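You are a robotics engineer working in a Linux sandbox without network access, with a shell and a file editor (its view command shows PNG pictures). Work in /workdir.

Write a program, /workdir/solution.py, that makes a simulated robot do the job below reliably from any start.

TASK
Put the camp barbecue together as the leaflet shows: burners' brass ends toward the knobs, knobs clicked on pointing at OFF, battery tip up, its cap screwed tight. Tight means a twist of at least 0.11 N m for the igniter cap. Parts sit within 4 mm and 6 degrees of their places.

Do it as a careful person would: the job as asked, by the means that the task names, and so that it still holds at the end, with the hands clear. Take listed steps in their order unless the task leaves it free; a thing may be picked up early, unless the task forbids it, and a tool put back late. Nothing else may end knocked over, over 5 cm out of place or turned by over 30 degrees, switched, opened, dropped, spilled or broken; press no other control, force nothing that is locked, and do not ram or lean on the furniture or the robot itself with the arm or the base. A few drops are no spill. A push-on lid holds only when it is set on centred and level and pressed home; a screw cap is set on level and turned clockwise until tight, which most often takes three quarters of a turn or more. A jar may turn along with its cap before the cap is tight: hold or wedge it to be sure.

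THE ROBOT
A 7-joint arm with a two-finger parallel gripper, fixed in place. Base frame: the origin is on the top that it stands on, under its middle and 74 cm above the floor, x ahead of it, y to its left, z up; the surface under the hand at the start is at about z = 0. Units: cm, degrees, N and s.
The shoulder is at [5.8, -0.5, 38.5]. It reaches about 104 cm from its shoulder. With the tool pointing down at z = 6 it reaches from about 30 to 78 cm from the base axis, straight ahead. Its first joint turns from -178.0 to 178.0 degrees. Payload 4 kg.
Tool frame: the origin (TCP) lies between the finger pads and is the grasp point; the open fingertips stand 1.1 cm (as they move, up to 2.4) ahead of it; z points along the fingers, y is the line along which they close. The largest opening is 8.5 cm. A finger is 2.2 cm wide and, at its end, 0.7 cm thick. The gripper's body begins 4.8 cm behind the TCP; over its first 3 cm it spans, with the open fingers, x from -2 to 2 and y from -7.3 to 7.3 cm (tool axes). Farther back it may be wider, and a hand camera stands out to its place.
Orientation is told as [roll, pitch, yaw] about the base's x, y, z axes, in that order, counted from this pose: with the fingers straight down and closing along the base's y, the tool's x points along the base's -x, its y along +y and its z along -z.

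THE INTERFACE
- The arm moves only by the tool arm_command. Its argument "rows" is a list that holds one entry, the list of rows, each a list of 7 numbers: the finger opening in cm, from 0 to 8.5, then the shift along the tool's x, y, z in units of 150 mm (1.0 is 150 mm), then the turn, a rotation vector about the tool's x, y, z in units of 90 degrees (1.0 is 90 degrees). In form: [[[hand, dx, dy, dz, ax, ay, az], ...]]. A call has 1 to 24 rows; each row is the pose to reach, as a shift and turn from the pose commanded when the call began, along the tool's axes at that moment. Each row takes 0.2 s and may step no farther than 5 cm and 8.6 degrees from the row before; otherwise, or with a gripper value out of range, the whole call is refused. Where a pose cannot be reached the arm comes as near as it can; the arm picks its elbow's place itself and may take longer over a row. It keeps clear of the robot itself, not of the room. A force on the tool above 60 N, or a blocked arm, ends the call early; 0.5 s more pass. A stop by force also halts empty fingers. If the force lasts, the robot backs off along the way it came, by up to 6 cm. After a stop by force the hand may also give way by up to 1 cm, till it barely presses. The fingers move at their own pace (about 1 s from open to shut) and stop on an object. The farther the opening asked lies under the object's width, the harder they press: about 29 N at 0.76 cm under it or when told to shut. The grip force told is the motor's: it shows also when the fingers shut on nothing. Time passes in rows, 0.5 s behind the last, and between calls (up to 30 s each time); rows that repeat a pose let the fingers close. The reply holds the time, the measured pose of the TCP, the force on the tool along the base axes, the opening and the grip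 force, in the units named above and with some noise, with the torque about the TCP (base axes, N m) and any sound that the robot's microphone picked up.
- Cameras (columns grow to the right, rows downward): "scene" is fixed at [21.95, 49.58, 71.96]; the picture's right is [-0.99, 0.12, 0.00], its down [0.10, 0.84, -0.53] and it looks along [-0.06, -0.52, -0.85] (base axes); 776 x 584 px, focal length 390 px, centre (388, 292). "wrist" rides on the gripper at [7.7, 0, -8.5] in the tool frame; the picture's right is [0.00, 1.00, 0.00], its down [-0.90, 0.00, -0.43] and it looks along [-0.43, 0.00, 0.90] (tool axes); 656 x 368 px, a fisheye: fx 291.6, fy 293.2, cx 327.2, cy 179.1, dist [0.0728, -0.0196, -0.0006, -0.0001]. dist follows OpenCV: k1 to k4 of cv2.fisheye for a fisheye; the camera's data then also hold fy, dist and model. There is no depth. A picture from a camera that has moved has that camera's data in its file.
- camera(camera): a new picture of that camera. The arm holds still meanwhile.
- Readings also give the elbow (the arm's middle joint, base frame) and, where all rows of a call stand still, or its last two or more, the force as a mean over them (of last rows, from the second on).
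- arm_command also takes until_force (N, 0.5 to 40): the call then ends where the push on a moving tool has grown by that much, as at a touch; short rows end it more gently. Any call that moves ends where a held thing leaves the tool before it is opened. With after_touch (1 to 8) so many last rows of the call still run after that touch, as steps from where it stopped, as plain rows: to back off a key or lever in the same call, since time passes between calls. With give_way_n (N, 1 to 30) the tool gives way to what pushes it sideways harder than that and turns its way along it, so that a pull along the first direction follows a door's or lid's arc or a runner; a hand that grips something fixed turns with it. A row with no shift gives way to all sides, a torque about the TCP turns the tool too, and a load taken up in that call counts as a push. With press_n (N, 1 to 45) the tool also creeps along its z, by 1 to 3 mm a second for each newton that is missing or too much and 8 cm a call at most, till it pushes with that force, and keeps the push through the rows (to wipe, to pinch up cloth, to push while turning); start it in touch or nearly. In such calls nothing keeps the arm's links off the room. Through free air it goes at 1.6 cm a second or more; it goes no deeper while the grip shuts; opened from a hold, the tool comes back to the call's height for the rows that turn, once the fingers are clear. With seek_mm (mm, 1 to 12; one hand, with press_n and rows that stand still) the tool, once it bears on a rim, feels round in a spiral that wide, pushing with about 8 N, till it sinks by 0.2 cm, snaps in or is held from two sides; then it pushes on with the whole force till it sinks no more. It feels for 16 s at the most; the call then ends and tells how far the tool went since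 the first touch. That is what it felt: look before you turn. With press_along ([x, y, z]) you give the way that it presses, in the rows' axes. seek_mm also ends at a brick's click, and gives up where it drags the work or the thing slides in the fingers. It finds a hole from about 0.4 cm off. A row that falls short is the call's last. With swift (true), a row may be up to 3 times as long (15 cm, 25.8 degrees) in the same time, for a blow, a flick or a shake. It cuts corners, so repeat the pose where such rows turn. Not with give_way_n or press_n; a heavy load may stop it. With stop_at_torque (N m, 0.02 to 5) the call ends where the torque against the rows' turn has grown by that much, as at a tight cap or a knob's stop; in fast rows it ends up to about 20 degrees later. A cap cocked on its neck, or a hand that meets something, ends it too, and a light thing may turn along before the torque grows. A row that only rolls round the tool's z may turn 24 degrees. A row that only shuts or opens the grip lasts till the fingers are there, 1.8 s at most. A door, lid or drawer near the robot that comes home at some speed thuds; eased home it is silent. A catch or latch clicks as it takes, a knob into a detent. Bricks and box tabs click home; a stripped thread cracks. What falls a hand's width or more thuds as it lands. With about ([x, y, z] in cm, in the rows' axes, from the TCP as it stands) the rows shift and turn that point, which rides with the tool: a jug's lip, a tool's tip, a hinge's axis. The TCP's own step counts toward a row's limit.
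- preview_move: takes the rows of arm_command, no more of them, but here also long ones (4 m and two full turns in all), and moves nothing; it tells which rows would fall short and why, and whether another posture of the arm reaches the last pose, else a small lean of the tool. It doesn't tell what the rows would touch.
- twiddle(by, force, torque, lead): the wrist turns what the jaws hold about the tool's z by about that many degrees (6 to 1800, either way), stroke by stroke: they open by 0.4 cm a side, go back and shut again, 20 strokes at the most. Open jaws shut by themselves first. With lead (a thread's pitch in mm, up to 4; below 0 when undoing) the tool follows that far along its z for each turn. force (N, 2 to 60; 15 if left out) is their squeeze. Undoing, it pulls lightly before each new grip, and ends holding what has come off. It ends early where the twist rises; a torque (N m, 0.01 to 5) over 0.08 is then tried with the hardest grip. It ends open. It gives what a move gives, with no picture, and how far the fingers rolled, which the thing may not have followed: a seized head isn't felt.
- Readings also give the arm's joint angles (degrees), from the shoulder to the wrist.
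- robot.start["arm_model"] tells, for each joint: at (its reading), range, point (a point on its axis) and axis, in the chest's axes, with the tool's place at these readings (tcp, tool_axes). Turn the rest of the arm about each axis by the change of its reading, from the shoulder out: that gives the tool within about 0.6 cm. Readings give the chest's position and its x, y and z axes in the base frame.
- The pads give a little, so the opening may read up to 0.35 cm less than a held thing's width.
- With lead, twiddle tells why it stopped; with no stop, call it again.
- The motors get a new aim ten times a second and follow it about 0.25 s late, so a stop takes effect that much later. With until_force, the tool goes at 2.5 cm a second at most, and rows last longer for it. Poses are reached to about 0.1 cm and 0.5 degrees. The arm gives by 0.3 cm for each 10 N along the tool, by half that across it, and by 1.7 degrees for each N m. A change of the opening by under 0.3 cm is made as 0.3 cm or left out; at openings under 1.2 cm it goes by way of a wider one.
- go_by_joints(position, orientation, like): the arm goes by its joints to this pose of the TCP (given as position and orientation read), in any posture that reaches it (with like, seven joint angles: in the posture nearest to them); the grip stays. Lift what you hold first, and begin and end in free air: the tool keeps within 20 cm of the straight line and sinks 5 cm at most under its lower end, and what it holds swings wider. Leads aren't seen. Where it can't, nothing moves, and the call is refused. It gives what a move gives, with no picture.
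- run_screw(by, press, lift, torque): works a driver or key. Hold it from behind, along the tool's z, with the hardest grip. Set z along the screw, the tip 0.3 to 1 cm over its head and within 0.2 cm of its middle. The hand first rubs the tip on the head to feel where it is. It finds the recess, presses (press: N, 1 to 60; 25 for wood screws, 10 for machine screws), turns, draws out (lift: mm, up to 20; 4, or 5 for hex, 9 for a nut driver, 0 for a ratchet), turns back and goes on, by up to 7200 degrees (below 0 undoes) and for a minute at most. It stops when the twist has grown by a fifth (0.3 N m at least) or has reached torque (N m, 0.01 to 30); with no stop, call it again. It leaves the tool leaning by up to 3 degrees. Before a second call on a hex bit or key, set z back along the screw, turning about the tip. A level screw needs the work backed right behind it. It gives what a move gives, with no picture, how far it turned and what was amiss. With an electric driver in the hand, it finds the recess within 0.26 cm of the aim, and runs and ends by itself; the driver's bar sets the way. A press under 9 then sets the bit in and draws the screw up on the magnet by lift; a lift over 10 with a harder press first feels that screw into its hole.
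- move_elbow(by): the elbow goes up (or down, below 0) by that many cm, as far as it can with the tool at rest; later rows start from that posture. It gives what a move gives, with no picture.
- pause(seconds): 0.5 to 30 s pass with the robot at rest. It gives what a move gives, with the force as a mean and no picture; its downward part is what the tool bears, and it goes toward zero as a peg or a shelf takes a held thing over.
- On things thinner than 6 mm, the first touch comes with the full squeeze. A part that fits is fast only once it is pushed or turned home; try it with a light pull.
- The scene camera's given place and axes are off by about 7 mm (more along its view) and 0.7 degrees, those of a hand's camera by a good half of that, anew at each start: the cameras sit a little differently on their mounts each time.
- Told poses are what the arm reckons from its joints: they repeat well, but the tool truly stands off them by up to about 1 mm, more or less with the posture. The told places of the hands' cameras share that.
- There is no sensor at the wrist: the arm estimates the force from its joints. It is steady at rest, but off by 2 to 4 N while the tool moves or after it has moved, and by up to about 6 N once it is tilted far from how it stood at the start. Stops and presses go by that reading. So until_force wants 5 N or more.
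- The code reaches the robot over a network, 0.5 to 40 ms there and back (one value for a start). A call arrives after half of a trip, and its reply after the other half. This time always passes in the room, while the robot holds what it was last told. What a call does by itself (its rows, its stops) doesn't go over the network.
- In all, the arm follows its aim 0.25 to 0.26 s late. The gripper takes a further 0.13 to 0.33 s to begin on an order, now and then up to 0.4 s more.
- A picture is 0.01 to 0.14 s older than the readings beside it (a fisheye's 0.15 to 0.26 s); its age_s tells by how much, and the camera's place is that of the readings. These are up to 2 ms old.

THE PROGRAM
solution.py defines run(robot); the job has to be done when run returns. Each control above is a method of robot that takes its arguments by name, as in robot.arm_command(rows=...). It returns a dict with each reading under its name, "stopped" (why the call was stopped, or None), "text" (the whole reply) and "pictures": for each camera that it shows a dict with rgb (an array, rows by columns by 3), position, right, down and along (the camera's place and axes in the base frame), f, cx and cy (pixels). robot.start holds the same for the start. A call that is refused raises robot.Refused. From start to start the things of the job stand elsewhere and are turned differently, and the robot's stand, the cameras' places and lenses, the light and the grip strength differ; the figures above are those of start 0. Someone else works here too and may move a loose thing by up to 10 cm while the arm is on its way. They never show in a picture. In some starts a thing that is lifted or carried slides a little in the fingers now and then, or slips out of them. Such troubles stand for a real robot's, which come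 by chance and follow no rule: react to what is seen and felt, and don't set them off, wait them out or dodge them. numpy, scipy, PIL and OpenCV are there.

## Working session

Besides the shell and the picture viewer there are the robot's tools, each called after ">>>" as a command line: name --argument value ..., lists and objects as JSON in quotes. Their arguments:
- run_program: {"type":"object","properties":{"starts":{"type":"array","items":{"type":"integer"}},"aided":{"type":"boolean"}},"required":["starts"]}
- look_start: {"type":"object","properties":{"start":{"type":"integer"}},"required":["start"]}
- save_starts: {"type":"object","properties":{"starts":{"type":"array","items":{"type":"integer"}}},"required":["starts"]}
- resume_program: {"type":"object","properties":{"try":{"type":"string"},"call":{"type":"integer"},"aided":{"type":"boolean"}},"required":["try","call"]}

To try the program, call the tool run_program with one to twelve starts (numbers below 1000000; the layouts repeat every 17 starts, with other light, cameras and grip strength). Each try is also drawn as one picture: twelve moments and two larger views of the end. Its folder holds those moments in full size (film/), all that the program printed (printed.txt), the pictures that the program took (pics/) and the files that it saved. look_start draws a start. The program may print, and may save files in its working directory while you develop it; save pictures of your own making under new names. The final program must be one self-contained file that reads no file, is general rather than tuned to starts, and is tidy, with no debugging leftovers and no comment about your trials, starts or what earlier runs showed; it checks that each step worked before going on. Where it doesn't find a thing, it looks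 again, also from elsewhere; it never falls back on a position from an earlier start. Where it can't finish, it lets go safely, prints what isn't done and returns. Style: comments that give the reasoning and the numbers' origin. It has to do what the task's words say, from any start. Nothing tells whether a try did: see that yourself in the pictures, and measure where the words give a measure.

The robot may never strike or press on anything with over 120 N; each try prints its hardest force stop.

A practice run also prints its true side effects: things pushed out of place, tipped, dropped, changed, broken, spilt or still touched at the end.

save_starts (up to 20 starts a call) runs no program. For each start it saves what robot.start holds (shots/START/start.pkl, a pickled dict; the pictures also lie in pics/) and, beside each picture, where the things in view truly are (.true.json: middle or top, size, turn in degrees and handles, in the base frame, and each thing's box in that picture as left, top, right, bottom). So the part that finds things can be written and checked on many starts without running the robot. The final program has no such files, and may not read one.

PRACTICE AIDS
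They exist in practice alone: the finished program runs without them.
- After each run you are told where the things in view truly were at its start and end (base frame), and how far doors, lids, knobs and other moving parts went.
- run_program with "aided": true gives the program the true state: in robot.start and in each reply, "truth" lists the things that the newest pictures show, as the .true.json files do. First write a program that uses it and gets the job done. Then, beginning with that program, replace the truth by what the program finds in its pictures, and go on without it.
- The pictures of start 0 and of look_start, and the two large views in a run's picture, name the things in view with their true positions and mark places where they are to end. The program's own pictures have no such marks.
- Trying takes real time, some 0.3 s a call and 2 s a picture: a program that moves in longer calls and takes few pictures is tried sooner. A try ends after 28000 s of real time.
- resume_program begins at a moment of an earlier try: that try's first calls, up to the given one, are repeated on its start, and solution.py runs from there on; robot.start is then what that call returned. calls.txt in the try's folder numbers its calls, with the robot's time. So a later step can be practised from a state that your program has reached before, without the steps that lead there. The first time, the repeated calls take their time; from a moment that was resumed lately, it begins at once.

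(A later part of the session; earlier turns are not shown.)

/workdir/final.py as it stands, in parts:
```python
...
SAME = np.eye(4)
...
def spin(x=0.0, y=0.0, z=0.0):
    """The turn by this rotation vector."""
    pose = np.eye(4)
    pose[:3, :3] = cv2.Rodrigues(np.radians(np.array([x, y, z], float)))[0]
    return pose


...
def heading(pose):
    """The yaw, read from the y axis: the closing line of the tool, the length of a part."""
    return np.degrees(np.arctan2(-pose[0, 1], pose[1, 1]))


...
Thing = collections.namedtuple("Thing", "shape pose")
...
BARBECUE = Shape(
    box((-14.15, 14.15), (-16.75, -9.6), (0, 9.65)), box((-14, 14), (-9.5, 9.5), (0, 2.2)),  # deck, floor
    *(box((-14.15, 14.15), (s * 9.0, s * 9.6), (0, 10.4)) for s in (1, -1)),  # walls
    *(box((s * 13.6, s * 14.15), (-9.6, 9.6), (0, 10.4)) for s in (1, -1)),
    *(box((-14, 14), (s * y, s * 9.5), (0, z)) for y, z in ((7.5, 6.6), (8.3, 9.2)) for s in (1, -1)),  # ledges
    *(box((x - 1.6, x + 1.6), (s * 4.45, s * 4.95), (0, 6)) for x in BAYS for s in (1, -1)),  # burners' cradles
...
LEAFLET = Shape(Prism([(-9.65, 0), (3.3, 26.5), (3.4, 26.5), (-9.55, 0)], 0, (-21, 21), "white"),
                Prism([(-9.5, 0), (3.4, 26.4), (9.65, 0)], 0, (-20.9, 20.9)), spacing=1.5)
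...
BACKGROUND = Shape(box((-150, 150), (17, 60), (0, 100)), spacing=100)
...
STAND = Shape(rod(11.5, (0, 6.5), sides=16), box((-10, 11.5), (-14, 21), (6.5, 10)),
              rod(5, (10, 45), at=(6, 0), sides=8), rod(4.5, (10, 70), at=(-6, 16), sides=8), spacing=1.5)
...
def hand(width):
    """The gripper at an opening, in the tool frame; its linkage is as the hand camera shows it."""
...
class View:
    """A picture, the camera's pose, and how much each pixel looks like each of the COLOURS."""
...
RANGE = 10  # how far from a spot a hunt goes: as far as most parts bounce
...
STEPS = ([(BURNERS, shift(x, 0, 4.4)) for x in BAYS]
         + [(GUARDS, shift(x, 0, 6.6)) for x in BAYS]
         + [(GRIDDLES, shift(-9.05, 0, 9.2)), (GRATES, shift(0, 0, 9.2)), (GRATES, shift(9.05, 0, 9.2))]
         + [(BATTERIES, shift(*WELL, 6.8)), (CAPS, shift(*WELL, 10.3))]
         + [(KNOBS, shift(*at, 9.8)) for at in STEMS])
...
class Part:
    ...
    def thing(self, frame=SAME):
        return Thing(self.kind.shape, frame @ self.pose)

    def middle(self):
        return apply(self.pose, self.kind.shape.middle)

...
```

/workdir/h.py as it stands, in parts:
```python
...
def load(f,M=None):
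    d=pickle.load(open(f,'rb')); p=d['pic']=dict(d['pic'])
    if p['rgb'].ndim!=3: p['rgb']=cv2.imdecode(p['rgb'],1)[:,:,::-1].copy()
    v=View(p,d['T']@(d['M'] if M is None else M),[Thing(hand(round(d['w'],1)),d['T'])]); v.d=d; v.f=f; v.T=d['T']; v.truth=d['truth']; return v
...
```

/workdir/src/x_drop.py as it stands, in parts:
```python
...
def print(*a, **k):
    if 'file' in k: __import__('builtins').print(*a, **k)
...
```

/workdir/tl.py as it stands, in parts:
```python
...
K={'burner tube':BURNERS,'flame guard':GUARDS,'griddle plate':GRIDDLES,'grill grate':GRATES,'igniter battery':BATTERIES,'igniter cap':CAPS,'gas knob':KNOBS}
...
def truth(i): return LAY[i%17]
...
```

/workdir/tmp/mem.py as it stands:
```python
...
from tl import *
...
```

```bash
cd /workdir; cat src/z_debug.py src/x_drop.py; cat tmp/mem.py; cat tl.py; cat vp.py; cat ed.py
```

```text
# ---- debugging appendix ----
import pickle, time, traceback, sys
np.set_printoptions(precision=2, suppress=True, linewidth=200)
LOG = open('log.txt', 'w')
def log(*a): print(*a, file=LOG, flush=True)
def xyz(P): return np.r_[P[:3, 3], turn_of(P)]
NAMES = dict(zip([BURNERS, GUARDS, GRIDDLES, GRATES, BATTERIES, CAPS, KNOBS], ['burner tube', 'flame guard', 'griddle plate', 'grill grate', 'igniter battery', 'igniter cap', 'gas knob']))
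class Spy:
    def __init__(s, r): s.r = r; s.start = r.start; s.Refused = r.Refused; s.n = 0; s.last = None; s.truth = None; s.truths = []
    def __getattr__(s, k):
        f = getattr(s.r, k)
        def g(**kw):
            o = f(**kw); s.n += 1; s.last = o
            if k == 'camera': s.truth = o.get('truth'); s.truths = s.truths[-3:] + [s.truth or []]
            if k in ('twiddle',) or o.get('heard') or (o.get('stopped') and ('until_force' not in kw or kw['until_force'] > 6 or 'left' in o['stopped'])) or 'press_n' in kw:
                log('      ', s.n, k, {a: b for a, b in kw.items() if a not in ('rows', 'press_along')}, o.get('position'), o.get('width'), o.get('heard', ''), (o.get('stopped') or '')[:150], o.get('fingers rolled', ''))
            return o
        return g
_look, _fit, _confirms, _hunt = Job.look, fit, confirms, hunt
JOB = []
def fit(shape, views, place, spread, *a):
    n, q = _fit(shape, views, place, spread, *a)
    who = sys._getframe(1).f_code.co_name
    if who not in ('recognise', 'remeasure', 'hunt'): log('     fit', who, n, round(float(q), 2))
    return n, q
def confirms(*a):
    q = _confirms(*a); log('     confirms', sys._getframe(1).f_code.co_name, round(float(q), 2)); return q
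def nearest(s, kind, c, truths):
    return min((t for T in truths for t in T or [] if t['name'] == NAMES[kind]), key=lambda t: np.linalg.norm(t['centre'] - c), default=None)
def hunt(shape, views, spot, things):
    s = JOB[0]; q, P = _hunt(shape, views, spot, things); c = apply(P, shape.middle); kind = next(k for k in NAMES if k.shape is shape); t = nearest(s, kind, c, s.robot.truths)
    pickle.dump(dict(kind=kind.name, spot=spot, k=s.k, n=len(views), B=s.barbecue, fitted=len(s.fitted), loose=[(p.kind.name, p.pose) for p in s.loose], fixed=[f.pose for f in s.leaflet], P=P, q=q), open(f'hunt{s.k:03d}.pkl', 'wb'))
    log(f'  HUNT #{s.robot.n} v{s.k} n{len(views)}', kind.name, 'at', apply(inv(s.barbecue), spot).round(), f'sure {q:.2f}', apply(inv(s.barbecue), c).round(1), f'tilt {tilt(P):.0f}', t and f"| true off {np.linalg.norm(c - t['centre']):.1f} tilt {t['tilt']} {apply(inv(s.barbecue), t['centre']).round(1) if np.linalg.norm(c - t['centre']) > .5 else ''}")
    return q, P
def look(s):
    JOB[:] = [s]; v = _look(s); tag = sys._getframe(1).f_code.co_name
    for up in (2, 3):
        if tag in ('look_down', '<listcomp>'): tag = sys._getframe(up).f_code.co_name
    if tag == 'line_up': tag = 'lower'
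    s.k = getattr(s, 'k', 0) + 1
    p = dict(v.picture); p['rgb'] = cv2.imencode('.jpg', p['rgb'][:, :, ::-1], [cv2.IMWRITE_JPEG_QUALITY, 97, cv2.IMWRITE_JPEG_SAMPLING_FACTOR, cv2.IMWRITE_JPEG_SAMPLING_FACTOR_444])[1]
    pickle.dump(dict(pic=p, T=s.arm.pose, w=s.arm.width, truth=s.robot.truth, M=s.mount, B=s.barbecue, held=s.held and (s.held.kind.name, s.held.pose), step=len(s.fitted), loose=[(p.kind.name, p.pose) for p in s.loose]), open(f'v{s.k:03d}_{tag}.pkl', 'wb'))
    if s.robot.truth and (s.held or tag == 'check_seat'):
        kind, Q = (s.held.kind, s.arm.pose @ s.held.pose) if s.held else (s.fitted[-1].kind, s.barbecue @ s.fitted[-1].pose)
        t = nearest(s, kind, apply(Q, kind.shape.middle), [s.robot.truth])
        if t:
            P = shift(*t['centre'][:2], t['foot_top_z'][0]) @ spin(z=t['yaw'])
            log('     truth', f'v{s.k}', t['name'], (s.arm.pose[:3, :3].T @ (P[:3, 3] - Q[:3, 3])) if s.held else xyz(inv(Q) @ P)[[0, 1, 2, 5]], 'tilt', t['tilt'])
    return v
Job.look = look
def traced(name, after=None):
    f = getattr(Job, name)
    def g(s, *a, **k):
        t0 = time.process_time()
        try: r = f(s, *a, **k)
        except Setback as e:
            if not hasattr(e, 'told'): e.told = 1; log('!! SETBACK', name, s.robot.n, e, s.arm.pose[:3, 3], s.arm.width, s.barbecue is not None and apply(inv(s.barbecue), s.arm.pose[:3, 3]).round())
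            raise
        if after: log(f'  {name} #{s.robot.n} t{s.arm.reply["t"]:.0f} cpu{time.process_time() - t0:.1f}', *after(s, a, r))
        return r
    setattr(Job, name, g)
def rel(s, P): return xyz(inv(s.barbecue) @ P)[[0, 1, 5]].round(1)
def gr(p, g): return f'w{g.width} at{g.pose[:2, 3].round(1)} yaw{heading(g.pose):.0f} pitch{180 - tilt(g.pose):.0f} lean{180 - tilt(p.pose @ g.pose):.0f} rest{g.rest} cost{g.cost:.1f} room{JOB[0].access(p, p.pose, g):.1f}'
def err(s, p):
    t = nearest(s, p.kind, p.middle(), [s.robot.truth])
    return t and f"v{s.k} true {(p.pose[:3, :3].T @ (t['centre'] - p.middle()))[:2]} {wrap(2 * (t['yaw'] - heading(p.pose))) / 2:.1f} t{t['tilt']}"
traced('measure_barbecue', lambda s, a, r: (xyz(s.barbecue), xyz(inv(MOUNT) @ s.mount)))
traced('survey', lambda s, a, r: [f'{p.kind.name[:5]}{rel(s, p.pose)}' for p in s.loose if p.kind is STEPS[len(s.fitted)][0]] + [rel(s, t.pose) for t in s.leaflet] + ['MISSING', [k.name for k in s.missing().elements()], 'leads', [apply(inv(s.barbecue), c).round()[:2].astype(int).tolist() for c in s.lost + s.leads if s.missing()[s.step()[0]]]])
traced('plan', lambda s, a, r: [r and (r[0].kind.name, rel(s, r[0].pose), gr(r[0], r[1]), (xyz(r[2]).round(1) if r[2][2, 3] > 1 else rel(s, r[2])))])
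traced('descend', lambda s, a, r: [round(r, 2), s.arm.reply['wrist_force']])
traced('take', lambda s, a, r: [s.arm.width, s.arm.reply['grip_force']])
traced('drag', lambda s, a, r: [s.arm.pose[:3, 3]])
traced('remeasure', lambda s, a, r: [err(s, a[0])])
traced('rearrange', lambda s, a, r: [])
traced('tug', lambda s, a, r: [s.arm.reply['wrist_force']])
traced('withdraw', lambda s, a, r: [])
traced('check_seat', lambda s, a, r: ['=====', len(s.fitted)])
for n in ('install', 'take_stock'): traced(n)
ERR = open('err.txt', 'w')
def tracked(name):
    f = getattr(Arm, name)
    def g(s, *a, **k):
        a0 = s.aim; r = f(s, *a, **k)
        print(s.robot.n, name, sys._getframe(1).f_code.co_name, (s.aim[:3, 3] - a0[:3, 3]).round(1), 'err', s.pose[:3, 3] - s.aim[:3, 3], turn_of(s.pose @ inv(s.aim)).round(1), np.round(s.reply['joint angles']).astype(int), s.reply['t'], 'T' if r else '', file=ERR, flush=True)
        return r
    setattr(Arm, name, g)
for n in ('follow', 'rest', 'grip', 'raise_elbow'): tracked(n)
_run = run
def run(robot): _run(Spy(robot))

# ---- practice only: open the hand somewhere along the carry, then let the program cope ----
def run(robot):
    robot = Spy(robot); job = Job(robot); arm = job.arm
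    rng = np.random.default_rng(int(robot.start['pictures']['wrist']['rgb'].sum()))
    due = []; line_up = job.line_up
    def dropping(place):
        if not due: return line_up(place)
        due.clear(); kind = job.held.kind
        hover = at_height(job.barbecue @ place, HOVER) @ inv(job.held.pose)
        if kind.shape.long: hover = shift(*5 * unit(hover[:3, 0] * [1, 1, 0])) @ hover
        top = hover[2, 3] + 0.5
        way = [at_height(arm.aim, z) for z in np.arange(arm.aim[2, 3], top, 3.5)] + [at_height(p, top) for p in [*arm.sweep(hover), hover]]
        job.travel(arm.drawn_in(way[rng.integers(len(way))]))
        log('DROP', len(job.fitted), kind.name, apply(inv(job.barbecue), (arm.pose @ job.held.pose)[:3, 3]).round(1), robot.n)
        arm.grip(min(job.grasp.width + 2.5, WIDEST))
        raise Setback('dropped on purpose')
    job.line_up = dropping
    for step, (kind, seat) in enumerate(STEPS[:9]):
        drop = rng.random() < CHANCES[step]; due[:] = [1] * drop; n = robot.n
        ok = job.manage(step)
        if drop or not ok: log('RESULT', step, kind.name, ok, robot.n - n); RES.append(f'{step}{"+" if ok else "FAIL"}')
        if not ok:
            break
    job.withdraw(); sys.stdout.write(' '.join(RES) + '\n')
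RES = []; TRIES = 8
def print(*a, **k):
    if 'file' in k: __import__('builtins').print(*a, **k)
CHANCES = [.7] * 6 + [.4] * 3
import sys,resource; sys.path.insert(0,'/workdir')
import numpy,cv2,scipy.ndimage,scipy.spatial; rss('libs')
from tl import *
rss('import')
def view(f):
    d=pickle.load(open(f,'rb')); p=d['pic']; p['rgb']=cv2.imdecode(p['rgb'],1)[:,:,::-1]
    return View(p,d['T']@d['M'],[Thing(hand(round(d['w'],1)),d['T'])]),d
R='runs/036_start147/'
j=job(147); V=[view(f) for f in sorted(glob.glob(R+'v*survey*'))[:7]]; j.barbecue=V[0][1]['B']; rss('views')
j.chart=Chart([v for v,_ in V], j.barbecue @ shift(3, -6), (85, 42), 0.33); j.chart.search(LEAFLET_PROBES, np.arange(-40, 41, 2), 50, 0.75); j.recognise(); rss('survey')
for f in sorted(glob.glob(R+'hunt*'))[:3]:
    h=pickle.load(open(f,'rb')); vs=[view(glob.glob(R+f'v{k:03d}*')[0])[0] for k in range(h['k']-h['n']+1,h['k']+1)]
    print(hunt(TUBE,vs,h['spot'],j.furniture())[0]); rss('hunt')
len(BURNERS.rescues); rss('rescues')
from final import *
import pickle,glob,json,time,sys
np.set_printoptions(precision=2,suppress=True,linewidth=170)
K={'burner tube':BURNERS,'flame guard':GUARDS,'griddle plate':GRIDDLES,'grill grate':GRATES,'igniter battery':BATTERIES,'igniter cap':CAPS,'gas knob':KNOBS}
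class R: pass
LAY=pickle.load(open('/workdir/tmp/layouts.pkl','rb'))
def truth(i): return LAY[i%17]
tp=lambda t:shift(*t['centre'][:2])@spin(z=t['yaw'])
def job(i):
    r=R(); r.start=pickle.load(open(f'shots/{i%17}/start.pkl','rb')); j=Job(r)
    for t in truth(i):
        if t['name']=='camp barbecue': j.barbecue=tp(t)@shift(0,3.55)
        if t['name']=='leaflet': j.leaflet=[Thing(LEAFLET,tp(t))]
        if t['name'] in K: j.loose.append(Part(K[t['name']],tp(t)))
    return j
def upto(j,n):
    for kind,seat in STEPS[:n]:
        ps=sorted((p for p in j.loose if p.kind is kind),key=lambda p:apart(p.pose,j.barbecue))
        if ps: j.loose.remove(ps[0])
        j.fitted.append(Part(kind,seat))
def xyz(P): return np.r_[P[:3,3],turn_of(P)]
import sys,cv2,numpy as np,pickle
# vp.py scale cols gamma files...
scale,cols,g=float(sys.argv[1]),int(sys.argv[2]),float(sys.argv[3])
ims=[]
for f in sys.argv[4:]:
    if f.endswith('pkl'):
        im=pickle.load(open(f,'rb'))['pic']['rgb']; im=im[:,:,::-1] if im.ndim==3 else cv2.imdecode(im,1)
    else: im=cv2.imread(f)
    im=(255*(im/255.)**g).astype(np.uint8)
    im=cv2.resize(im,None,fx=scale,fy=scale,interpolation=cv2.INTER_CUBIC if scale>1 else cv2.INTER_AREA)
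    cv2.putText(im,'/'.join(f.split('/')[-2:])[:-4],(4,14),0,.5,(0,255,255),1); ims.append(im)
H=max(i.shape[0] for i in ims);W=max(i.shape[1] for i in ims)
ims=[cv2.copyMakeBorder(i,0,H-i.shape[0],0,W-i.shape[1],cv2.BORDER_CONSTANT) for i in ims]
while len(ims)%cols: ims.append(ims[0]*0)
cv2.imwrite('tmp/v.png',np.vstack([np.hstack(ims[k:k+cols]) for k in range(0,len(ims),cols)]))
import re
def sub(p,a,b,n=1):
    p='/workdir/'+p; s=open(p).read(); assert a in s,(p,a); open(p,'w').write(s.replace(a,b,n))
def meth(name,new,p='src/f_job.py'):
    """replace a whole method"""
    p='/workdir/'+p; s=open(p).read(); m=re.search(r'^    def '+name+r'\(.*?(?=^    def |^    # |^    @|^\n\n|\Z)',s,re.S|re.M); assert m,name
    tail='' if not m.group(0).endswith('\n\n') or not new else '\n'
    open(p,'w').write(s[:m.start()]+(new.strip('\n')+'\n'+tail if new else '')+s[m.end():])
```

```bash
cd /workdir; export OMP_NUM_THREADS=1 OPENBLAS_NUM_THREADS=1; python tmp/mem.py; python vp.py 1 2 1 runs/036_start147/v14[1-4]*; grep -h "HUNT" runs/036_start14*/log.txt | grep burner | cut -c1-170 | head -120
```

```text
libs 78 peak 78 0.4
import 103 peak 103 1.9
views 191 peak 204 2.1
survey 280 peak 292 7.9
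0.5045842854596178
hunt 436 peak 436 14.1
0.5232196384207687
hunt 411 peak 475 19.6
0.49863077936298156
hunt 418 peak 477 25.4
rescues 420 peak 477 30.2
  HUNT #143 v30 n4 burner at [ 18. -16.   1.] sure 0.47 [ 18.5 -16.2   0.8] tilt 1 | true off 0.1 tilt 0 
  HUNT #109 v27 n4 burner at [ 17. -15.   1.] sure 0.50 [ 16.6 -14.7   0.9] tilt 3 | true off 0.1 tilt 0 
  HUNT #110 v27 n4 burner at [-7. -8.  8.] sure 0.47 [-8.2  1.1  3.8] tilt 2 | true off 0.0 tilt 0 
  HUNT #125 v31 n4 burner at [-8.  1.  4.] sure 0.47 [-8.2  1.1  3.8] tilt 3 | true off 0.1 tilt 0 
  HUNT #254 v52 n4 burner at [10. -6.  8.] sure 0.26 [ 0.3 -0.   6.4] tilt 101 | true off 1.3 tilt 0 [-0.1 -0.   5.2]
  HUNT #269 v56 n4 burner at [ 0. -0.  6.] sure 0.29 [-8.5  0.1  6.5] tilt 115 | true off 1.3 tilt 0 [-8.9  0.1  5.2]
  HUNT #284 v60 n4 burner at [-8.  0.  6.] sure 0.28 [-8.6  0.1  6.7] tilt 52 | true off 1.5 tilt 0 [-8.9  0.1  5.2]
  HUNT #298 v64 n4 burner at [ 57. -36.   1.] sure 0.18 [ 74.3 -29.3   4.8] tilt 127 | true off 69.8 tilt 29 [10.1 -2.2  7.3]
  HUNT #317 v68 n4 burner at [ -1. -16.   8.] sure 0.19 [-0.  -0.   6.9] tilt 108 | true off 1.7 tilt 0 [-0.1 -0.   5.2]
  HUNT #333 v72 n4 burner at [ 13. -20.   8.] sure 0.22 [ 8.7 -4.5  6.1] tilt 130 | true off 3.0 tilt 29 [10.1 -2.2  7.3]
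  HUNT #348 v76 n4 burner at [ 23. -10.   8.] sure 0.19 [ 35.8 -16.1   2.2] tilt 141 | true off 29.7 tilt 29 [10.1 -2.2  7.3]
  HUNT #364 v80 n4 burner at [20.  3.  8.] sure 0.37 [10.2 -2.2  7.3] tilt 29 | true off 0.1 tilt 29 
  HUNT #379 v84 n4 burner at [10. -2.  7.] sure 0.30 [1.  0.  7.1] tilt 116 | true off 2.2 tilt 0 [-0.1 -0.   5.2]
  HUNT #396 v88 n4 burner at [7. 7. 8.] sure 0.32 [0.9 0.6 8.9] tilt 81 | true off 3.9 tilt 0 [-0.1 -0.   5.2]
  HUNT #411 v92 n4 burner at [-4. -2.  8.] sure 0.32 [-8.6  0.   6.3] tilt 93 | true off 1.2 tilt 0 [-8.9  0.1  5.2]
  HUNT #478 v107 n4 burner at [-9.  0.  7.] sure 0.33 [-8.7  0.2  6.3] tilt 95 | true off 1.2 tilt 0 [-8.9  0.1  5.2]
  HUNT #493 v111 n4 burner at [ 68. -31.   1.] sure 0.25 [ 78.3 -16.9   0.8] tilt 106 | true off 70.1 tilt 29 [10.1 -2.2  7.3]
  HUNT #508 v115 n4 burner at [ 68. -37.   1.] sure 0.24 [ 78.  -27.4   0.7] tilt 107 | true off 72.8 tilt 29 [10.1 -2.2  7.3]
  HUNT #525 v119 n4 burner at [-19.  -9.   7.] sure 0.24 [-25.6   5.7   9.5] tilt 131 | true off 18.1 tilt 0 [-8.9  0.1  5.2]
  HUNT #541 v123 n4 burner at [ -6. -14.   7.] sure 0.19 [-8.6  0.1  6.2] tilt 60 | true off 1.1 tilt 0 [-8.9  0.1  5.2]
  HUNT #556 v127 n4 burner at [ 5. -4.  7.] sure 0.27 [0.5 0.1 6.8] tilt 34 | true off 1.7 tilt 0 [-0.1 -0.   5.2]
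  HUNT #572 v131 n4 burner at [0. 0. 7.] sure 0.34 [-8.4  0.1  6.4] tilt 81 | true off 1.3 tilt 0 [-8.9  0.1  5.2]
  HUNT #587 v135 n4 burner at [ 2. 10.  7.] sure 0.32 [-7.7  0.6  7.4] tilt 19 | true off 2.6 tilt 0 [-8.9  0.1  5.2]
  HUNT #602 v139 n4 burner at [-12.  14.   7.] sure 0.25 [-9.   1.4  8.6] tilt 161 | true off 3.7 tilt 0 [-8.9  0.1  5.2]
  HUNT #618 v143 n4 burner at [-22.   4.   7.] sure 0.34 [-9.8  0.3  7.1] tilt 22 | true off 2.1 tilt 0 [-8.9  0.1  5.2]
  HUNT #681 v157 n4 burner at [-9.  0.  6.] sure 0.37 [ 0.5 -0.2  3.5] tilt 170 | true off 1.9 tilt 0 [-0.1 -0.   5.2]
  HUNT #696 v161 n4 burner at [ 1. -0.  3.] sure 0.33 [10.1 -2.2  7.2] tilt 30 | true off 0.1 tilt 29 
  HUNT #712 v165 n4 burner at [10. -2.  7.] sure 0.32 [ 0.3 -0.1  6.3] tilt 83 | true off 1.2 tilt 0 [-0.1 -0.   5.2]
  HUNT #719 v167 n2 burner at [-47. -32.   1.] sure 0.24 [-62.7 -22.7  16.9] tilt 89 | true off 59.5 tilt 0 [-9.   0.1  5.2]
  HUNT #735 v171 n4 burner at [ 68. -37.   1.] sure 0.22 [ 78.  -28.9   0.5] tilt 110 | true off 73.3 tilt 29 [10.1 -2.2  7.3]
  HUNT #754 v175 n4 burner at [-19.  -9.   6.] sure 0.33 [-2.3 -3.5  8.3] tilt 123 | true off 5.1 tilt 0 [-0.1 -0.   5.2]
  HUNT #769 v179 n4 burner at [-2. -3.  8.] sure 0.34 [-0.3  0.1  7.5] tilt 89 | true off 2.3 tilt 0 [-0.1 -0.   5.2]
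  HUNT #784 v183 n4 burner at [-0.  0.  8.] sure 0.28 [-8.6  0.1  6.4] tilt 85 | true off 1.3 tilt 0 [-9.   0.1  5.2]
  HUNT #800 v187 n4 burner at [ -6. -13.   6.] sure 0.26 [-0.5  0.2  7.4] tilt 132 | true off 2.2 tilt 0 [-0.1 -0.   5.2]
  HUNT #815 v191 n4 burner at [ 5. -4.  6.] sure 0.28 [ 9.9 -2.2  7.1] tilt 109 | true off 0.2 tilt 29 
  HUNT #832 v195 n4 burner at [ 2. 10.  6.] sure 0.30 [-8.2  0.4  7.1] tilt 74 | true off 2.1 tilt 0 [-9.   0.1  5.2]
  HUNT #849 v199 n4 burner at [-12.  14.   6.] sure 0.26 [-9.   1.3  8.5] tilt 163 | true off 3.5 tilt 0 [-9.   0.1  5.2]
  HUNT #864 v203 n4 burner at [-22.   4.   6.] sure 0.30 [-11.8   1.9   9.9] tilt 60 | true off 5.8 tilt 0 [-9.   0.1  5.2]
  HUNT #880 v207 n4 burner at [-12.   2.  10.] sure 0.33 [-0.6  0.4  6.5] tilt 97 | true off 1.4 tilt 0 [-0.1 -0.   5.2]
  HUNT #935 v222 n4 burner at [-9.  0.  6.] sure 0.28 [-8.9  0.1  6.5] tilt 101 | true off 1.3 tilt 0 [-9.   0.1  5.2]
  HUNT #949 v226 n4 burner at [ 67. -36.   1.] sure 0.20 [ 78.2 -27.7   0.4] tilt 108 | true off 73.0 tilt 29 [10.1 -2.2  7.3]
  HUNT #967 v230 n4 burner at [-19.  -9.   6.] sure 0.24 [-27.7   5.8   9.5] tilt 86 | true off 20.1 tilt 0 [-9.   0.1  5.2]
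  HUNT #983 v234 n4 burner at [ -6. -13.   6.] sure 0.25 [-0.4  2.5  6.7] tilt 144 | true off 2.9 tilt 0 [-0.1 -0.   5.2]
  HUNT #998 v238 n4 burner at [-0.  2.  7.] sure 0.36 [10.1 -2.2  7.3] tilt 29 | true off 0.1 tilt 29 
  HUNT #1015 v242 n4 burner at [10. -2.  7.] sure 0.30 [10.2 -2.   7.5] tilt 26 | true off 0.3 tilt 29 
  HUNT #1030 v246 n4 burner at [ 5. -4.  6.] sure 0.31 [ 0.3 -0.2  6.6] tilt 90 | true off 1.5 tilt 0 [-0.1 -0.   5.2]
  HUNT #1047 v250 n4 burner at [ 2. 10.  6.] sure 0.29 [-0.2 -1.   3.8] tilt 172 | true off 1.7 tilt 0 [-0.1 -0.   5.2]
  HUNT #1063 v254 n4 burner at [-0. -1.  4.] sure 0.29 [-8.5  0.1  6.5] tilt 78 | true off 1.4 tilt 0 [-9.   0.1  5.2]
  HUNT #1078 v258 n4 burner at [-12.  14.   6.] sure 0.29 [-8.5  1.2  8.2] tilt 90 | true off 3.2 tilt 0 [-9.   0.1  5.2]
  HUNT #1093 v262 n4 burner at [-22.   4.   6.] sure 0.29 [-11.8   1.8  10. ] tilt 118 | true off 5.8 tilt 0 [-9.   0.1  5.2]
  HUNT #1108 v266 n4 burner at [-12.   2.  10.] sure 0.35 [-8.7  0.1  6.7] tilt 91 | true off 1.5 tilt 0 [-9.   0.1  5.2]
  HUNT #110 v27 n4 burner at [  3. -17.   8.] sure 0.53 [ 10.9 -30.9   1.2] tilt 91 | true off 0.1 tilt 90 
  HUNT #126 v31 n4 burner at [ 11. -31.   1.] sure 0.47 [ 10.9 -31.    1.1] tilt 90 | true off 0.1 tilt 90 
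  HUNT #230 v50 n4 burner at [ 11. -31.   1.] sure 0.49 [ 10.9 -31.    1.1] tilt 89 | true off 0.1 tilt 90 
  HUNT #245 v54 n4 burner at [ 24. -20.   1.] sure 0.51 [ 23.9 -20.    0.8] tilt 179 | true off 0.1 tilt 180 
  HUNT #279 v58 n4 burner at [  3. -28.   7.] sure 0.23 [ 10.9 -31.3   2.5] tilt 93 | true off 1.5 tilt 90 [ 10.9 -31.    1.1]
  HUNT #294 v62 n4 burner at [ -7. -38.   7.] sure 0.29 [  9.4 -31.2   2.9] tilt 89 | true off 2.4 tilt 90 [ 10.9 -31.    1.1]
  HUNT #310 v66 n4 burner at [  9. -31.   3.] sure 0.24 [ 11.1 -30.7   3. ] tilt 106 | true off 2.0 tilt 90 [ 10.9 -31.    1.1]
  HUNT #325 v70 n4 burner at [  7. -42.   7.] sure 0.27 [ 10.4 -31.7   2.6] tilt 125 | true off 1.7 tilt 90 [ 10.9 -31.    1.1]
  HUNT #340 v74 n4 burner at [ 17. -32.   7.] sure 0.30 [ 11.4 -31.    3.1] tilt 109 | true off 2.1 tilt 90 [ 10.9 -31.    1.1]
  HUNT #356 v78 n4 burner at [ 13. -18.   7.] sure 0.25 [ 11.5 -30.9   2.6] tilt 122 | true off 1.6 tilt 90 [ 10.9 -31.    1.1]
  HUNT #371 v82 n4 burner at [ -1. -15.   7.] sure 0.15 [ -2.9 -28.9  12.6] tilt 165 | true off 8.1 tilt 90 [  3.2 -28.2   7.3]
  HUNT #387 v86 n4 burner at [-10. -25.   7.] sure 0.10 [-14.7 -34.4   0.6] tilt 95 | true off 20.1 tilt 90 [  3.2 -28.2   7.3]
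  HUNT #421 v90 n4 burner at [  3. -26.   7.] sure 0.55 [ -1.  -31.9   1. ] tilt 178 | true off 0.2 tilt 180 
  HUNT #436 v94 n4 burner at [ -1. -32.   1.] sure 0.55 [ -1.  -32.    0.9] tilt 178 | true off 0.1 tilt 180 
  HUNT #451 v98 n4 burner at [ -6. -36.   7.] sure 0.12 [ -1.1 -32.    1.3] tilt 175 | true off 0.5 tilt 180 [ -1.  -31.9   0.8]
  HUNT #467 v102 n4 burner at [  7. -40.   7.] sure 0.28 [ -0.7 -32.7   2.5] tilt 144 | true off 1.8 tilt 180 [ -1.  -31.9   0.8]
  HUNT #482 v106 n4 burner at [ 17. -30.   7.] sure 0.20 [  4.3 -34.2   4.6] tilt 146 | true off 6.9 tilt 180 [ -1.  -31.9   0.8]
  HUNT #499 v110 n4 burner at [ 13. -16.   7.] sure 0.16 [  7.7 -29.8   9.9] tilt 132 | true off 6.3 tilt 90 [  3.1 -26.2   7.3]
  HUNT #514 v114 n4 burner at [ -1. -13.   7.] sure 0.26 [ -1.  -26.6   6.4] tilt 121 | true off 4.2 tilt 90 [  3.1 -26.2   7.3]
  HUNT #529 v118 n4 burner at [ -1. -27.   6.] sure 0.29 [ -0.4 -31.2   3.6] tilt 101 | true off 3.0 tilt 180 [ -1.  -31.9   0.8]
  HUNT #545 v122 n4 burner at [-10. -23.   7.] sure 0.25 [ -0.9 -31.8   1.7] tilt 104 | true off 0.9 tilt 180 [ -1.  -31.9   0.8]
  HUNT #582 v126 n4 burner at [  3. -28.   7.] sure 0.35 [ 10.4 -21.5   1.2] tilt 140 | true off 0.2 tilt 141 
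  HUNT #597 v130 n4 burner at [ 10. -22.   1.] sure 0.38 [ 10.4 -21.5   1. ] tilt 140 | true off 0.1 tilt 141 
  HUNT #613 v134 n4 burner at [ -7. -38.   7.] sure 0.11 [-13.7 -37.7   6.4] tilt 115 | true off 19.3 tilt 90 [  3.  -28.    7.3]
  HUNT #629 v138 n4 burner at [  7. -42.   7.] sure 0.08 [ -0.4 -42.8  10.7] tilt 100 | true off 15.5 tilt 90 [  3.  -28.    7.3]
  HUNT #645 v142 n4 burner at [ 17. -32.   7.] sure 0.25 [ 11.  -21.9   1.5] tilt 127 | true off 0.9 tilt 141 [ 10.4 -21.5   1. ]
  HUNT #661 v146 n4 burner at [ 13. -18.   7.] sure 0.36 [ 10.5 -21.5   1.1] tilt 138 | true off 0.2 tilt 141 
  HUNT #676 v150 n4 burner at [ -1. -15.   7.] sure 0.28 [  9.8 -21.    3.5] tilt 134 | true off 2.6 tilt 141 [ 10.4 -21.5   1. ]
  HUNT #691 v154 n4 burner at [-10. -25.   7.] sure 0.09 [-12.6 -34.5   0.6] tilt 155 | true off 18.2 tilt 90 [  3.  -28.    7.3]
  HUNT #725 v158 n4 burner at [  1. -22.   7.] sure 0.14 [ -4.1 -32.7  28. ] tilt 168 | true off 23.8 tilt 90 [  1.3 -22.2   7.3]
  HUNT #740 v162 n4 burner at [  3. -28.   7.] sure 0.14 [ 18.7 -36.3   9.7] tilt 128 | true off 22.6 tilt 90 [  1.3 -22.2   7.3]
  HUNT #755 v166 n4 burner at [ -9. -32.   7.] sure 0.08 [ -7.1 -34.4   0.4] tilt 112 | true off 16.3 tilt 90 [  1.3 -22.2   7.3]
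  HUNT #770 v170 n4 burner at [  5. -36.   7.] sure 0.12 [ -0.9 -39.5   6.5] tilt 82 | true off 17.4 tilt 90 [  1.3 -22.2   7.3]
  HUNT #785 v174 n4 burner at [ 15. -26.   7.] sure 0.14 [ -0.3 -21.5  11.4] tilt 88 | true off 4.5 tilt 90 [  1.3 -22.2   7.3]
  HUNT #800 v178 n4 burner at [ 11. -12.   7.] sure 0.15 [ -3.  -11.4  17.1] tilt 106 | true off 15.2 tilt 90 [  1.3 -22.2   7.3]
  HUNT #815 v182 n4 burner at [-3. -9.  7.] sure 0.24 [-8.8  0.1  7.6] tilt 129 | true off 2.4 tilt 0 [-9.   0.1  5.2]
  HUNT #831 v186 n4 burner at [-12. -19.   7.] sure 0.18 [-12.9  -8.3  14. ] tilt 89 | true off 12.7 tilt 0 [-9.   0.1  5.2]
  HUNT #885 v201 n4 burner at [  1. -22.   7.] sure 0.10 [ -1.3 -33.   18.7] tilt 89 | true off 15.9 tilt 90 [  1.3 -22.2   7.3]
  HUNT #901 v205 n4 burner at [  3. -28.   7.] sure 0.12 [ -1.9 -35.7   7.6] tilt 83 | true off 13.8 tilt 90 [  1.3 -22.2   7.3]
  HUNT #914 v209 n4 burner at [-22. -35.   1.] sure 0.12 [-28.5 -36.5   5.3] tilt 137 | true off 33.1 tilt 90 [  1.3 -22.2   7.3]
  HUNT #928 v213 n4 burner at [-38. -35.   1.] sure 0.16 [-50.6 -36.2  15.8] tilt 52 | true off 54.4 tilt 90 [  1.3 -22.2   7.3]
  HUNT #947 v218 n4 burner at [ 70. -32.   1.] sure 0.21 [ 80.2 -23.8   0.3] tilt 154 | true off 79.3 tilt 90 [  1.3 -22.2   7.3]
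  HUNT #965 v222 n4 burner at [ -9. -32.   7.] sure 0.10 [-13.3 -34.9   1.1] tilt 110 | true off 20.3 tilt 90 [  1.3 -22.2   7.3]
  HUNT #981 v226 n4 burner at [  5. -36.   7.] sure 0.13 [ -2.2 -40.7   6.4] tilt 96 | true off 18.8 tilt 90 [  1.3 -22.2   7.3]
  HUNT #997 v230 n4 burner at [ 15. -26.   7.] sure 0.12 [  4.3 -26.   18.5] tilt 129 | true off 12.2 tilt 90 [  1.3 -22.2   7.3]
  HUNT #1013 v234 n4 burner at [ 11. -12.   7.] sure 0.15 [ -1.8 -12.1  15. ] tilt 99 | true off 13.1 tilt 90 [  1.3 -22.2   7.3]
  HUNT #1029 v238 n4 burner at [-3. -9.  7.] sure 0.24 [-8.9  0.1  7.3] tilt 101 | true off 2.1 tilt 0 [-9.   0.1  5.2]
  HUNT #1045 v242 n4 burner at [-12. -19.   7.] sure 0.11 [-13.  -32.5   5.6] tilt 112 | true off 17.7 tilt 90 [  1.3 -22.2   7.3]
  HUNT #1099 v257 n4 burner at [  1. -22.   7.] sure 0.10 [  0.6 -32.6  19.7] tilt 89 | true off 16.2 tilt 90 [  1.3 -22.2   7.3]
  HUNT #1115 v261 n4 burner at [  3. -28.   7.] sure 0.11 [  2.3 -16.   12.3] tilt 108 | true off 8.0 tilt 90 [  1.3 -22.2   7.3]
  HUNT #1135 v266 n4 burner at [ 71. -33.   1.] sure 0.16 [ 80.5 -25.5   0.1] tilt 158 | true off 79.6 tilt 90 [  1.3 -22.2   7.3]
  HUNT #1152 v270 n4 burner at [ -9. -32.   7.] sure 0.08 [-13.8 -34.7   0.3] tilt 156 | true off 20.8 tilt 90 [  1.3 -22.2   7.3]
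  HUNT #1168 v274 n4 burner at [  5. -36.   7.] sure 0.10 [ -1.2 -40.6   7. ] tilt 91 | true off 18.6 tilt 90 [  1.3 -22.2   7.3]
  HUNT #1183 v278 n4 burner at [ 15. -26.   7.] sure 0.10 [  2.5 -26.5  18. ] tilt 111 | true off 11.6 tilt 90 [  1.3 -22.2   7.3]
  HUNT #1197 v282 n4 burner at [ 11. -12.   7.] sure 0.25 [ 35.2 -14.7   4. ] tilt 110 | true off 34.9 tilt 90 [  1.3 -22.2   7.3]
  HUNT #1213 v286 n4 burner at [-3. -9.  7.] sure 0.24 [-8.9  0.1  7.1] tilt 96 | true off 1.9 tilt 0 [-9.   0.1  5.2]
  HUNT #1228 v290 n4 burner at [-12. -19.   7.] sure 0.11 [-14.5 -32.5   5.4] tilt 73 | true off 18.9 tilt 90 [  1.3 -22.2   7.3]
  HUNT #113 v27 n4 burner at [ -1. -12.   8.] sure 0.51 [ -2.1 -12.3  10.8] tilt 6 | true off 0.1 tilt 6 
  HUNT #212 v45 n4 burner at [ 14. -14.   8.] sure 0.36 [ 15.9 -17.    1. ] tilt 90 | true off 0.2 tilt 90 
  HUNT #227 v49 n4 burner at [ 16. -17.   1.] sure 0.37 [ 15.9 -17.    0.9] tilt 90 | true off 0.2 tilt 90 
  HUNT #243 v53 n4 burner at [ 13. -29.   1.] sure 0.39 [ 16. -17.   1.] tilt 90 | true off 0.2 tilt 90 
  HUNT #258 v57 n4 burner at [  4. -24.   8.] sure 0.23 [ 17.8 -22.5   5.5] tilt 128 | true off 7.3 tilt 90 [ 15.9 -16.9   1.1]
  HUNT #274 v61 n4 burner at [ 18. -27.   8.] sure 0.37 [ 16. -17.   1.] tilt 89 | true off 0.1 tilt 90 
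  HUNT #290 v65 n4 burner at [ 28. -17.   8.] sure 0.38 [ 15.9 -16.9   1. ] tilt 88 | true off 0.1 tilt 90 
  HUNT #305 v69 n4 burner at [24. -4.  8.] sure 0.25 [ 22.6 -15.4   5.1] tilt 103 | true off 4.8 tilt 0 [ 21.  -16.7   0.8]
  HUNT #320 v73 n4 burner at [10. -0.  8.] sure 0.27 [-5.6 -1.3  9. ] tilt 136 | true off 5.2 tilt 0 [-9.  -0.1  5.2]
  HUNT #336 v77 n4 burner at [-6. -1.  9.] sure 0.23 [-8.8  0.   6.7] tilt 135 | true off 1.5 tilt 0 [-9.  -0.1  5.2]
  HUNT #351 v81 n4 burner at [  1. -10.   8.] sure 0.17 [-5.2 -3.4 11.1] tilt 112 | true off 7.7 tilt 0 [-9.  -0.1  5.2]
  HUNT #413 v88 n4 burner at [ 29. -18.   1.] sure 0.41 [ 28.7 -18.4   1. ] tilt 80 | true off 0.2 tilt 90 
```

View /workdir/tmp/v.png

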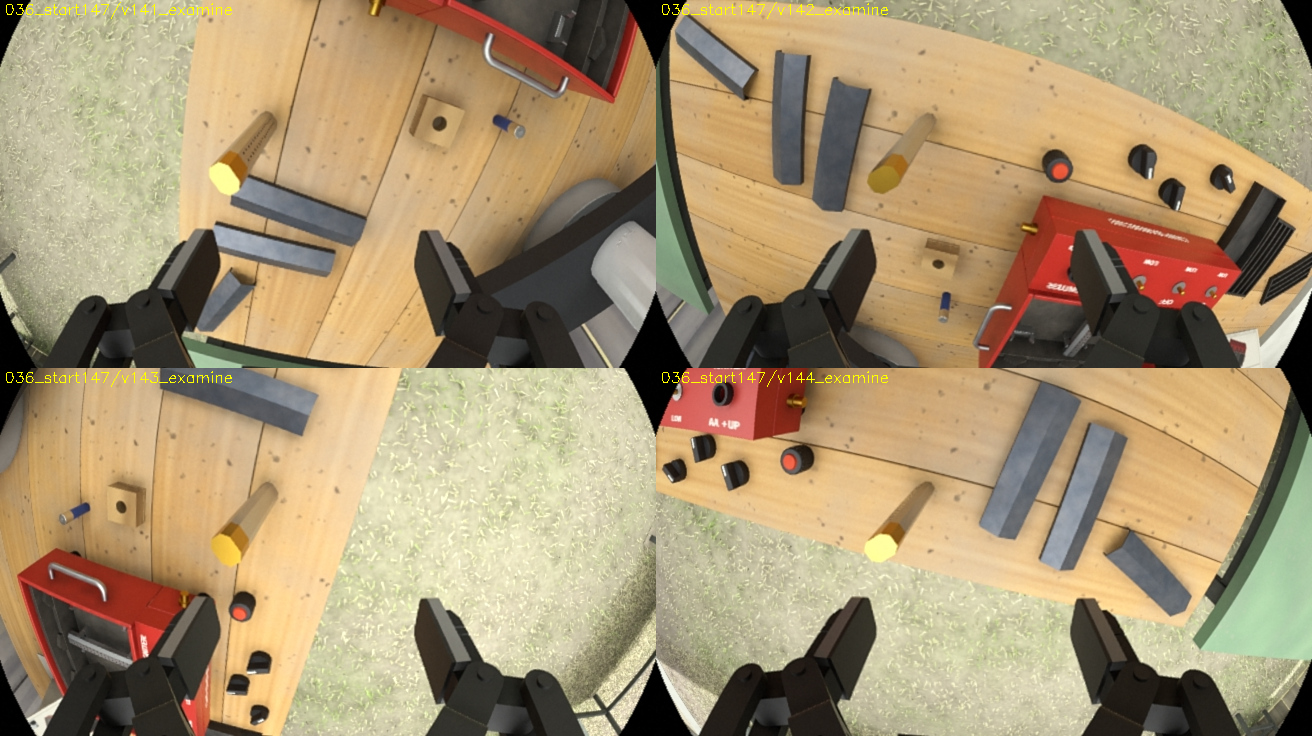

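```bash
cd /workdir; export OMP_NUM_THREADS=1 OPENBLAS_NUM_THREADS=1; ls runs/*/hunt*.pkl | cut -d/ -f2 | uniq -c; python - <<'E'
import pickle,glob
d=pickle.load(open(glob.glob('runs/036_start147/v141*')[0],'rb'))
for t in d['truth']: print(t)
E
```

```text
     33 034_start131
     75 034_start132
     28 034_start133
     11 034_start134
      2 035_start139
      1 035_start142
      1 036_start143
      1 036_start144
     65 036_start145
     57 036_start146
     64 036_start147
     15 036_start148
{'name': 'camp barbecue', 'centre': [46.6, 0.3, 5.5], 'size': [33.7, 26.4, 10.9], 'yaw': 135.0, 'tilt': 0, 'foot_top_z': [0.0, 10.9]}
{'name': 'burner tube', 'centre': [44.1, -2.3, 5.2], 'size': [2.2, 14.6, 1.6], 'yaw': 135.0, 'tilt': 0, 'foot_top_z': [4.4, 6.0]}
{'name': 'burner tube', 'centre': [50.4, -8.6, 5.2], 'size': [2.2, 14.6, 1.6], 'yaw': 135.0, 'tilt': 0, 'foot_top_z': [4.4, 6.0]}
{'name': 'burner tube', 'centre': [38.5, 32.5, 7.3], 'size': [2.2, 14.6, 1.6], 'yaw': 180.0, 'tilt': 90, 'foot_top_z': [0.0, 14.6]}
{'name': 'flame guard', 'centre': [27.5, 35.4, 1.1], 'size': [4.4, 16.2, 2.1], 'yaw': 128.0, 'tilt': 0, 'foot_top_z': [0.0, 2.1]}
{'name': 'flame guard', 'centre': [24.0, 41.8, 1.1], 'size': [4.4, 16.2, 2.1], 'yaw': 135.0, 'tilt': 0, 'foot_top_z': [0.0, 2.1]}
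{'name': 'flame guard', 'centre': [18.8, 55.9, 1.1], 'size': [4.4, 16.2, 2.1], 'yaw': 23.0, 'tilt': 0, 'foot_top_z': [0.0, 2.1]}
{'name': 'griddle plate', 'centre': [73.2, -5.9, 1.1], 'size': [8.8, 17.6, 2.2], 'yaw': 134.0, 'tilt': 0, 'foot_top_z': [0.0, 2.2]}
{'name': 'grill grate', 'centre': [78.7, -16.7, 0.6], 'size': [8.8, 17.6, 1.1], 'yaw': 132.0, 'tilt': 0, 'foot_top_z': [0.0, 1.1]}
{'name': 'grill grate', 'centre': [90.6, -32.5, 0.6], 'size': [8.8, 17.6, 1.1], 'yaw': 78.0, 'tilt': 0, 'foot_top_z': [0.0, 1.1]}
{'name': 'igniter battery', 'centre': [26.3, 9.4, 2.5], 'size': [1.4, 1.4, 5.0], 'yaw': -104.0, 'tilt': 0, 'foot_top_z': [0.0, 5.0]}
{'name': 'gas knob', 'centre': [69.5, 8.2, 1.4], 'size': [3.4, 3.4, 2.7], 'yaw': 13.0, 'tilt': 0, 'foot_top_z': [0.0, 2.7]}
{'name': 'gas knob', 'centre': [61.2, 10.4, 1.4], 'size': [3.4, 3.4, 2.7], 'yaw': 153.0, 'tilt': 0, 'foot_top_z': [0.0, 2.7]}
{'name': 'gas knob', 'centre': [58.5, 16.9, 1.4], 'size': [3.4, 3.4, 2.7], 'yaw': 159.0, 'tilt': 0, 'foot_top_z': [0.0, 2.7]}
{'name': 'igniter cap', 'centre': [48.8, 21.5, 1.5], 'size': [3.0, 3.0, 3.0], 'yaw': 44.0, 'tilt': 0, 'foot_top_z': [0.0, 3.0]}
{'name': 'battery block', 'centre': [30.1, 16.6, 1.1], 'size': [4.4, 4.4, 2.2], 'yaw': 135.0, 'tilt': 0, 'foot_top_z': [0.0, 2.2]}
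```

```bash
cd /workdir; export OMP_NUM_THREADS=1 OPENBLAS_NUM_THREADS=1; python - <<'E'
from tl import *
for i in range(17):
    T={t['name']:t for t in truth(i)}
    b,k=T.get('igniter battery'),T.get('battery block')
    print(i,sorted(set(T)-set(K)),b['centre'],b['foot_top_z'],k and k['centre'],k and round(float(np.linalg.norm(np.subtract(b['centre'],k['centre'])[:2])),1))
E
grep -n -i "block" src/*.py sim.py | head; cat runs/036_start147/printed.txt | tail -20
```

```text
0 ['battery block', 'camp barbecue', 'leaflet'] [25.0, 12.4, 2.5] [0.0, 5.0] [30.1, 9.5, 1.1] 5.9
1 ['battery block', 'camp barbecue', 'leaflet'] [36.1, 11.3, 2.5] [0.0, 5.0] [33.6, 13.1, 1.1] 3.1
2 ['battery block', 'camp barbecue', 'leaflet'] [26.5, 2.3, 2.5] [0.0, 5.0] [30.1, 9.6, 1.1] 8.1
3 ['battery block', 'camp barbecue', 'leaflet'] [26.5, 10.5, 2.5] [0.0, 5.0] [30.0, 16.6, 1.1] 7.0
4 ['battery block', 'camp barbecue', 'leaflet'] [24.5, 22.0, 2.5] [0.0, 5.0] [30.0, 16.6, 1.1] 7.7
5 ['battery block', 'camp barbecue', 'leaflet'] [14.1, 0.0, 2.5] [0.0, 5.0] [23.0, 9.6, 1.1] 13.1
6 ['battery block', 'camp barbecue', 'leaflet'] [26.3, 11.6, 2.5] [0.0, 5.0] [30.1, 16.6, 1.1] 6.3
7 ['battery block', 'camp barbecue', 'leaflet'] [24.4, 5.8, 2.5] [0.0, 5.0] [30.1, 9.6, 1.1] 6.9
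8 ['battery block', 'camp barbecue', 'leaflet'] [21.5, 21.6, 2.5] [0.0, 5.0] [26.5, 20.2, 1.1] 5.2
9 ['battery block', 'camp barbecue', 'leaflet'] [22.6, 17.7, 2.5] [0.0, 5.0] [30.0, 16.6, 1.1] 7.5
10 ['camp barbecue', 'leaflet'] [28.0, 12.5, 2.5] [0.0, 5.0] None None
11 ['battery block', 'camp barbecue', 'leaflet'] [26.3, 9.4, 2.5] [0.0, 5.0] [30.1, 16.6, 1.1] 8.1
12 ['battery block', 'camp barbecue', 'leaflet'] [18.4, -6.1, 2.5] [0.0, 5.0] [23.0, 9.6, 1.1] 16.4
13 ['battery block', 'camp barbecue', 'leaflet'] [18.8, 13.2, 2.5] [0.0, 5.0] [23.0, 9.6, 1.1] 5.5
14 ['battery block', 'camp barbecue', 'leaflet'] [16.8, -8.1, 2.5] [0.0, 5.0] [23.0, 9.6, 1.1] 18.8
15 ['battery block', 'camp barbecue', 'leaflet'] [21.4, -1.6, 2.5] [0.0, 5.0] [30.0, 16.6, 1.1] 20.1
16 ['battery block', 'camp barbecue', 'leaflet'] [23.5, 20.1, 2.5] [0.0, 5.0] [30.0, 16.6, 1.1] 7.4
0+ 1+ 2FAIL
```

```bash
cd /workdir; export OMP_NUM_THREADS=1 OPENBLAS_NUM_THREADS=1; cat > hl.py <<'E'
from tl import *
import final
KN={k.name:k for k in K.values()}; TN={k:n for n,k in K.items()}
def view(f):
    d=pickle.load(open(f,'rb')); p=d['pic']
    if p['rgb'].ndim!=3: p['rgb']=cv2.imdecode(p['rgb'],1)[:,:,::-1]
    v=View(p,d['T']@d['M'],[Thing(hand(round(d['w'],1)),d['T'])]); v.screens=[Thing(BARBECUE,d['B'])]; return v
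def meta(f):
    h=pickle.load(open(f,'rb')); R=f.rsplit('/',1)[0]+'/'
    h['files']=[glob.glob(R+f'v{k:03d}*')[0] for k in range(h['k']-h['n']+1,h['k']+1)]
    kind=h['K']=KN[h['kind']]; B=h['B']
    h['known']=[Part(k,B@s) for k,s in STEPS[:h['fitted']]]+[Part(KN[n],p) for n,p in h['loose']]
    h['things']=[Thing(STAND,SAME),*[Thing(LEAFLET,p) for p in h['fixed']],Thing(BARBECUE,B),Thing(BACKGROUND,spin(z=heading(B)))]+[p.thing() for p in h['known']]
    T={}
    for g in h['files']:
        for t in pickle.load(open(g,'rb'))['truth'] or []:
            if t['name']==TN[kind]: T[tuple(t['centre'])]=t
    h['open']=[t for t in T.values() if not any(p.kind is kind and np.linalg.norm(p.middle()-t['centre'])<.8 for p in h['known'])]
    h['inrange']=[t for t in h['open'] if np.abs(np.subtract(t['centre'],h['spot']))[:2].max()<RANGE]
    return h
E
python - <<'E'
from hl import *
import collections
C=collections.Counter(); L=[]
for f in sorted(glob.glob('runs/03[456]*/hunt*')):
    try: h=meta(f)
    except Exception as e: print(f,e); continue
    t=h['inrange'][:1]
    onend=bool(t) and t[0]['foot_top_z'][1]-t[0]['foot_top_z'][0]>14
    C[h['kind'],bool(t),onend]+=1; L.append((f,h['kind'],bool(t),onend))
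print(C); pickle.dump(L,open('tmp/hunts.pkl','wb'))
E
```

```text
Counter({('burner', False, False): 169, ('burner', True, False): 83, ('knob', True, False): 24, ('flame guard', True, False): 20, ('burner', True, True): 17, ('flame guard', False, False): 10, ('igniter cap', False, False): 10, ('knob', False, False): 6, ('battery', True, False): 5, ('battery', False, False): 3, ('griddle', False, False): 2, ('grate', False, False): 1, ('igniter cap', True, False): 1, ('flame guard', True, True): 1, ('griddle', True, False): 1})
```

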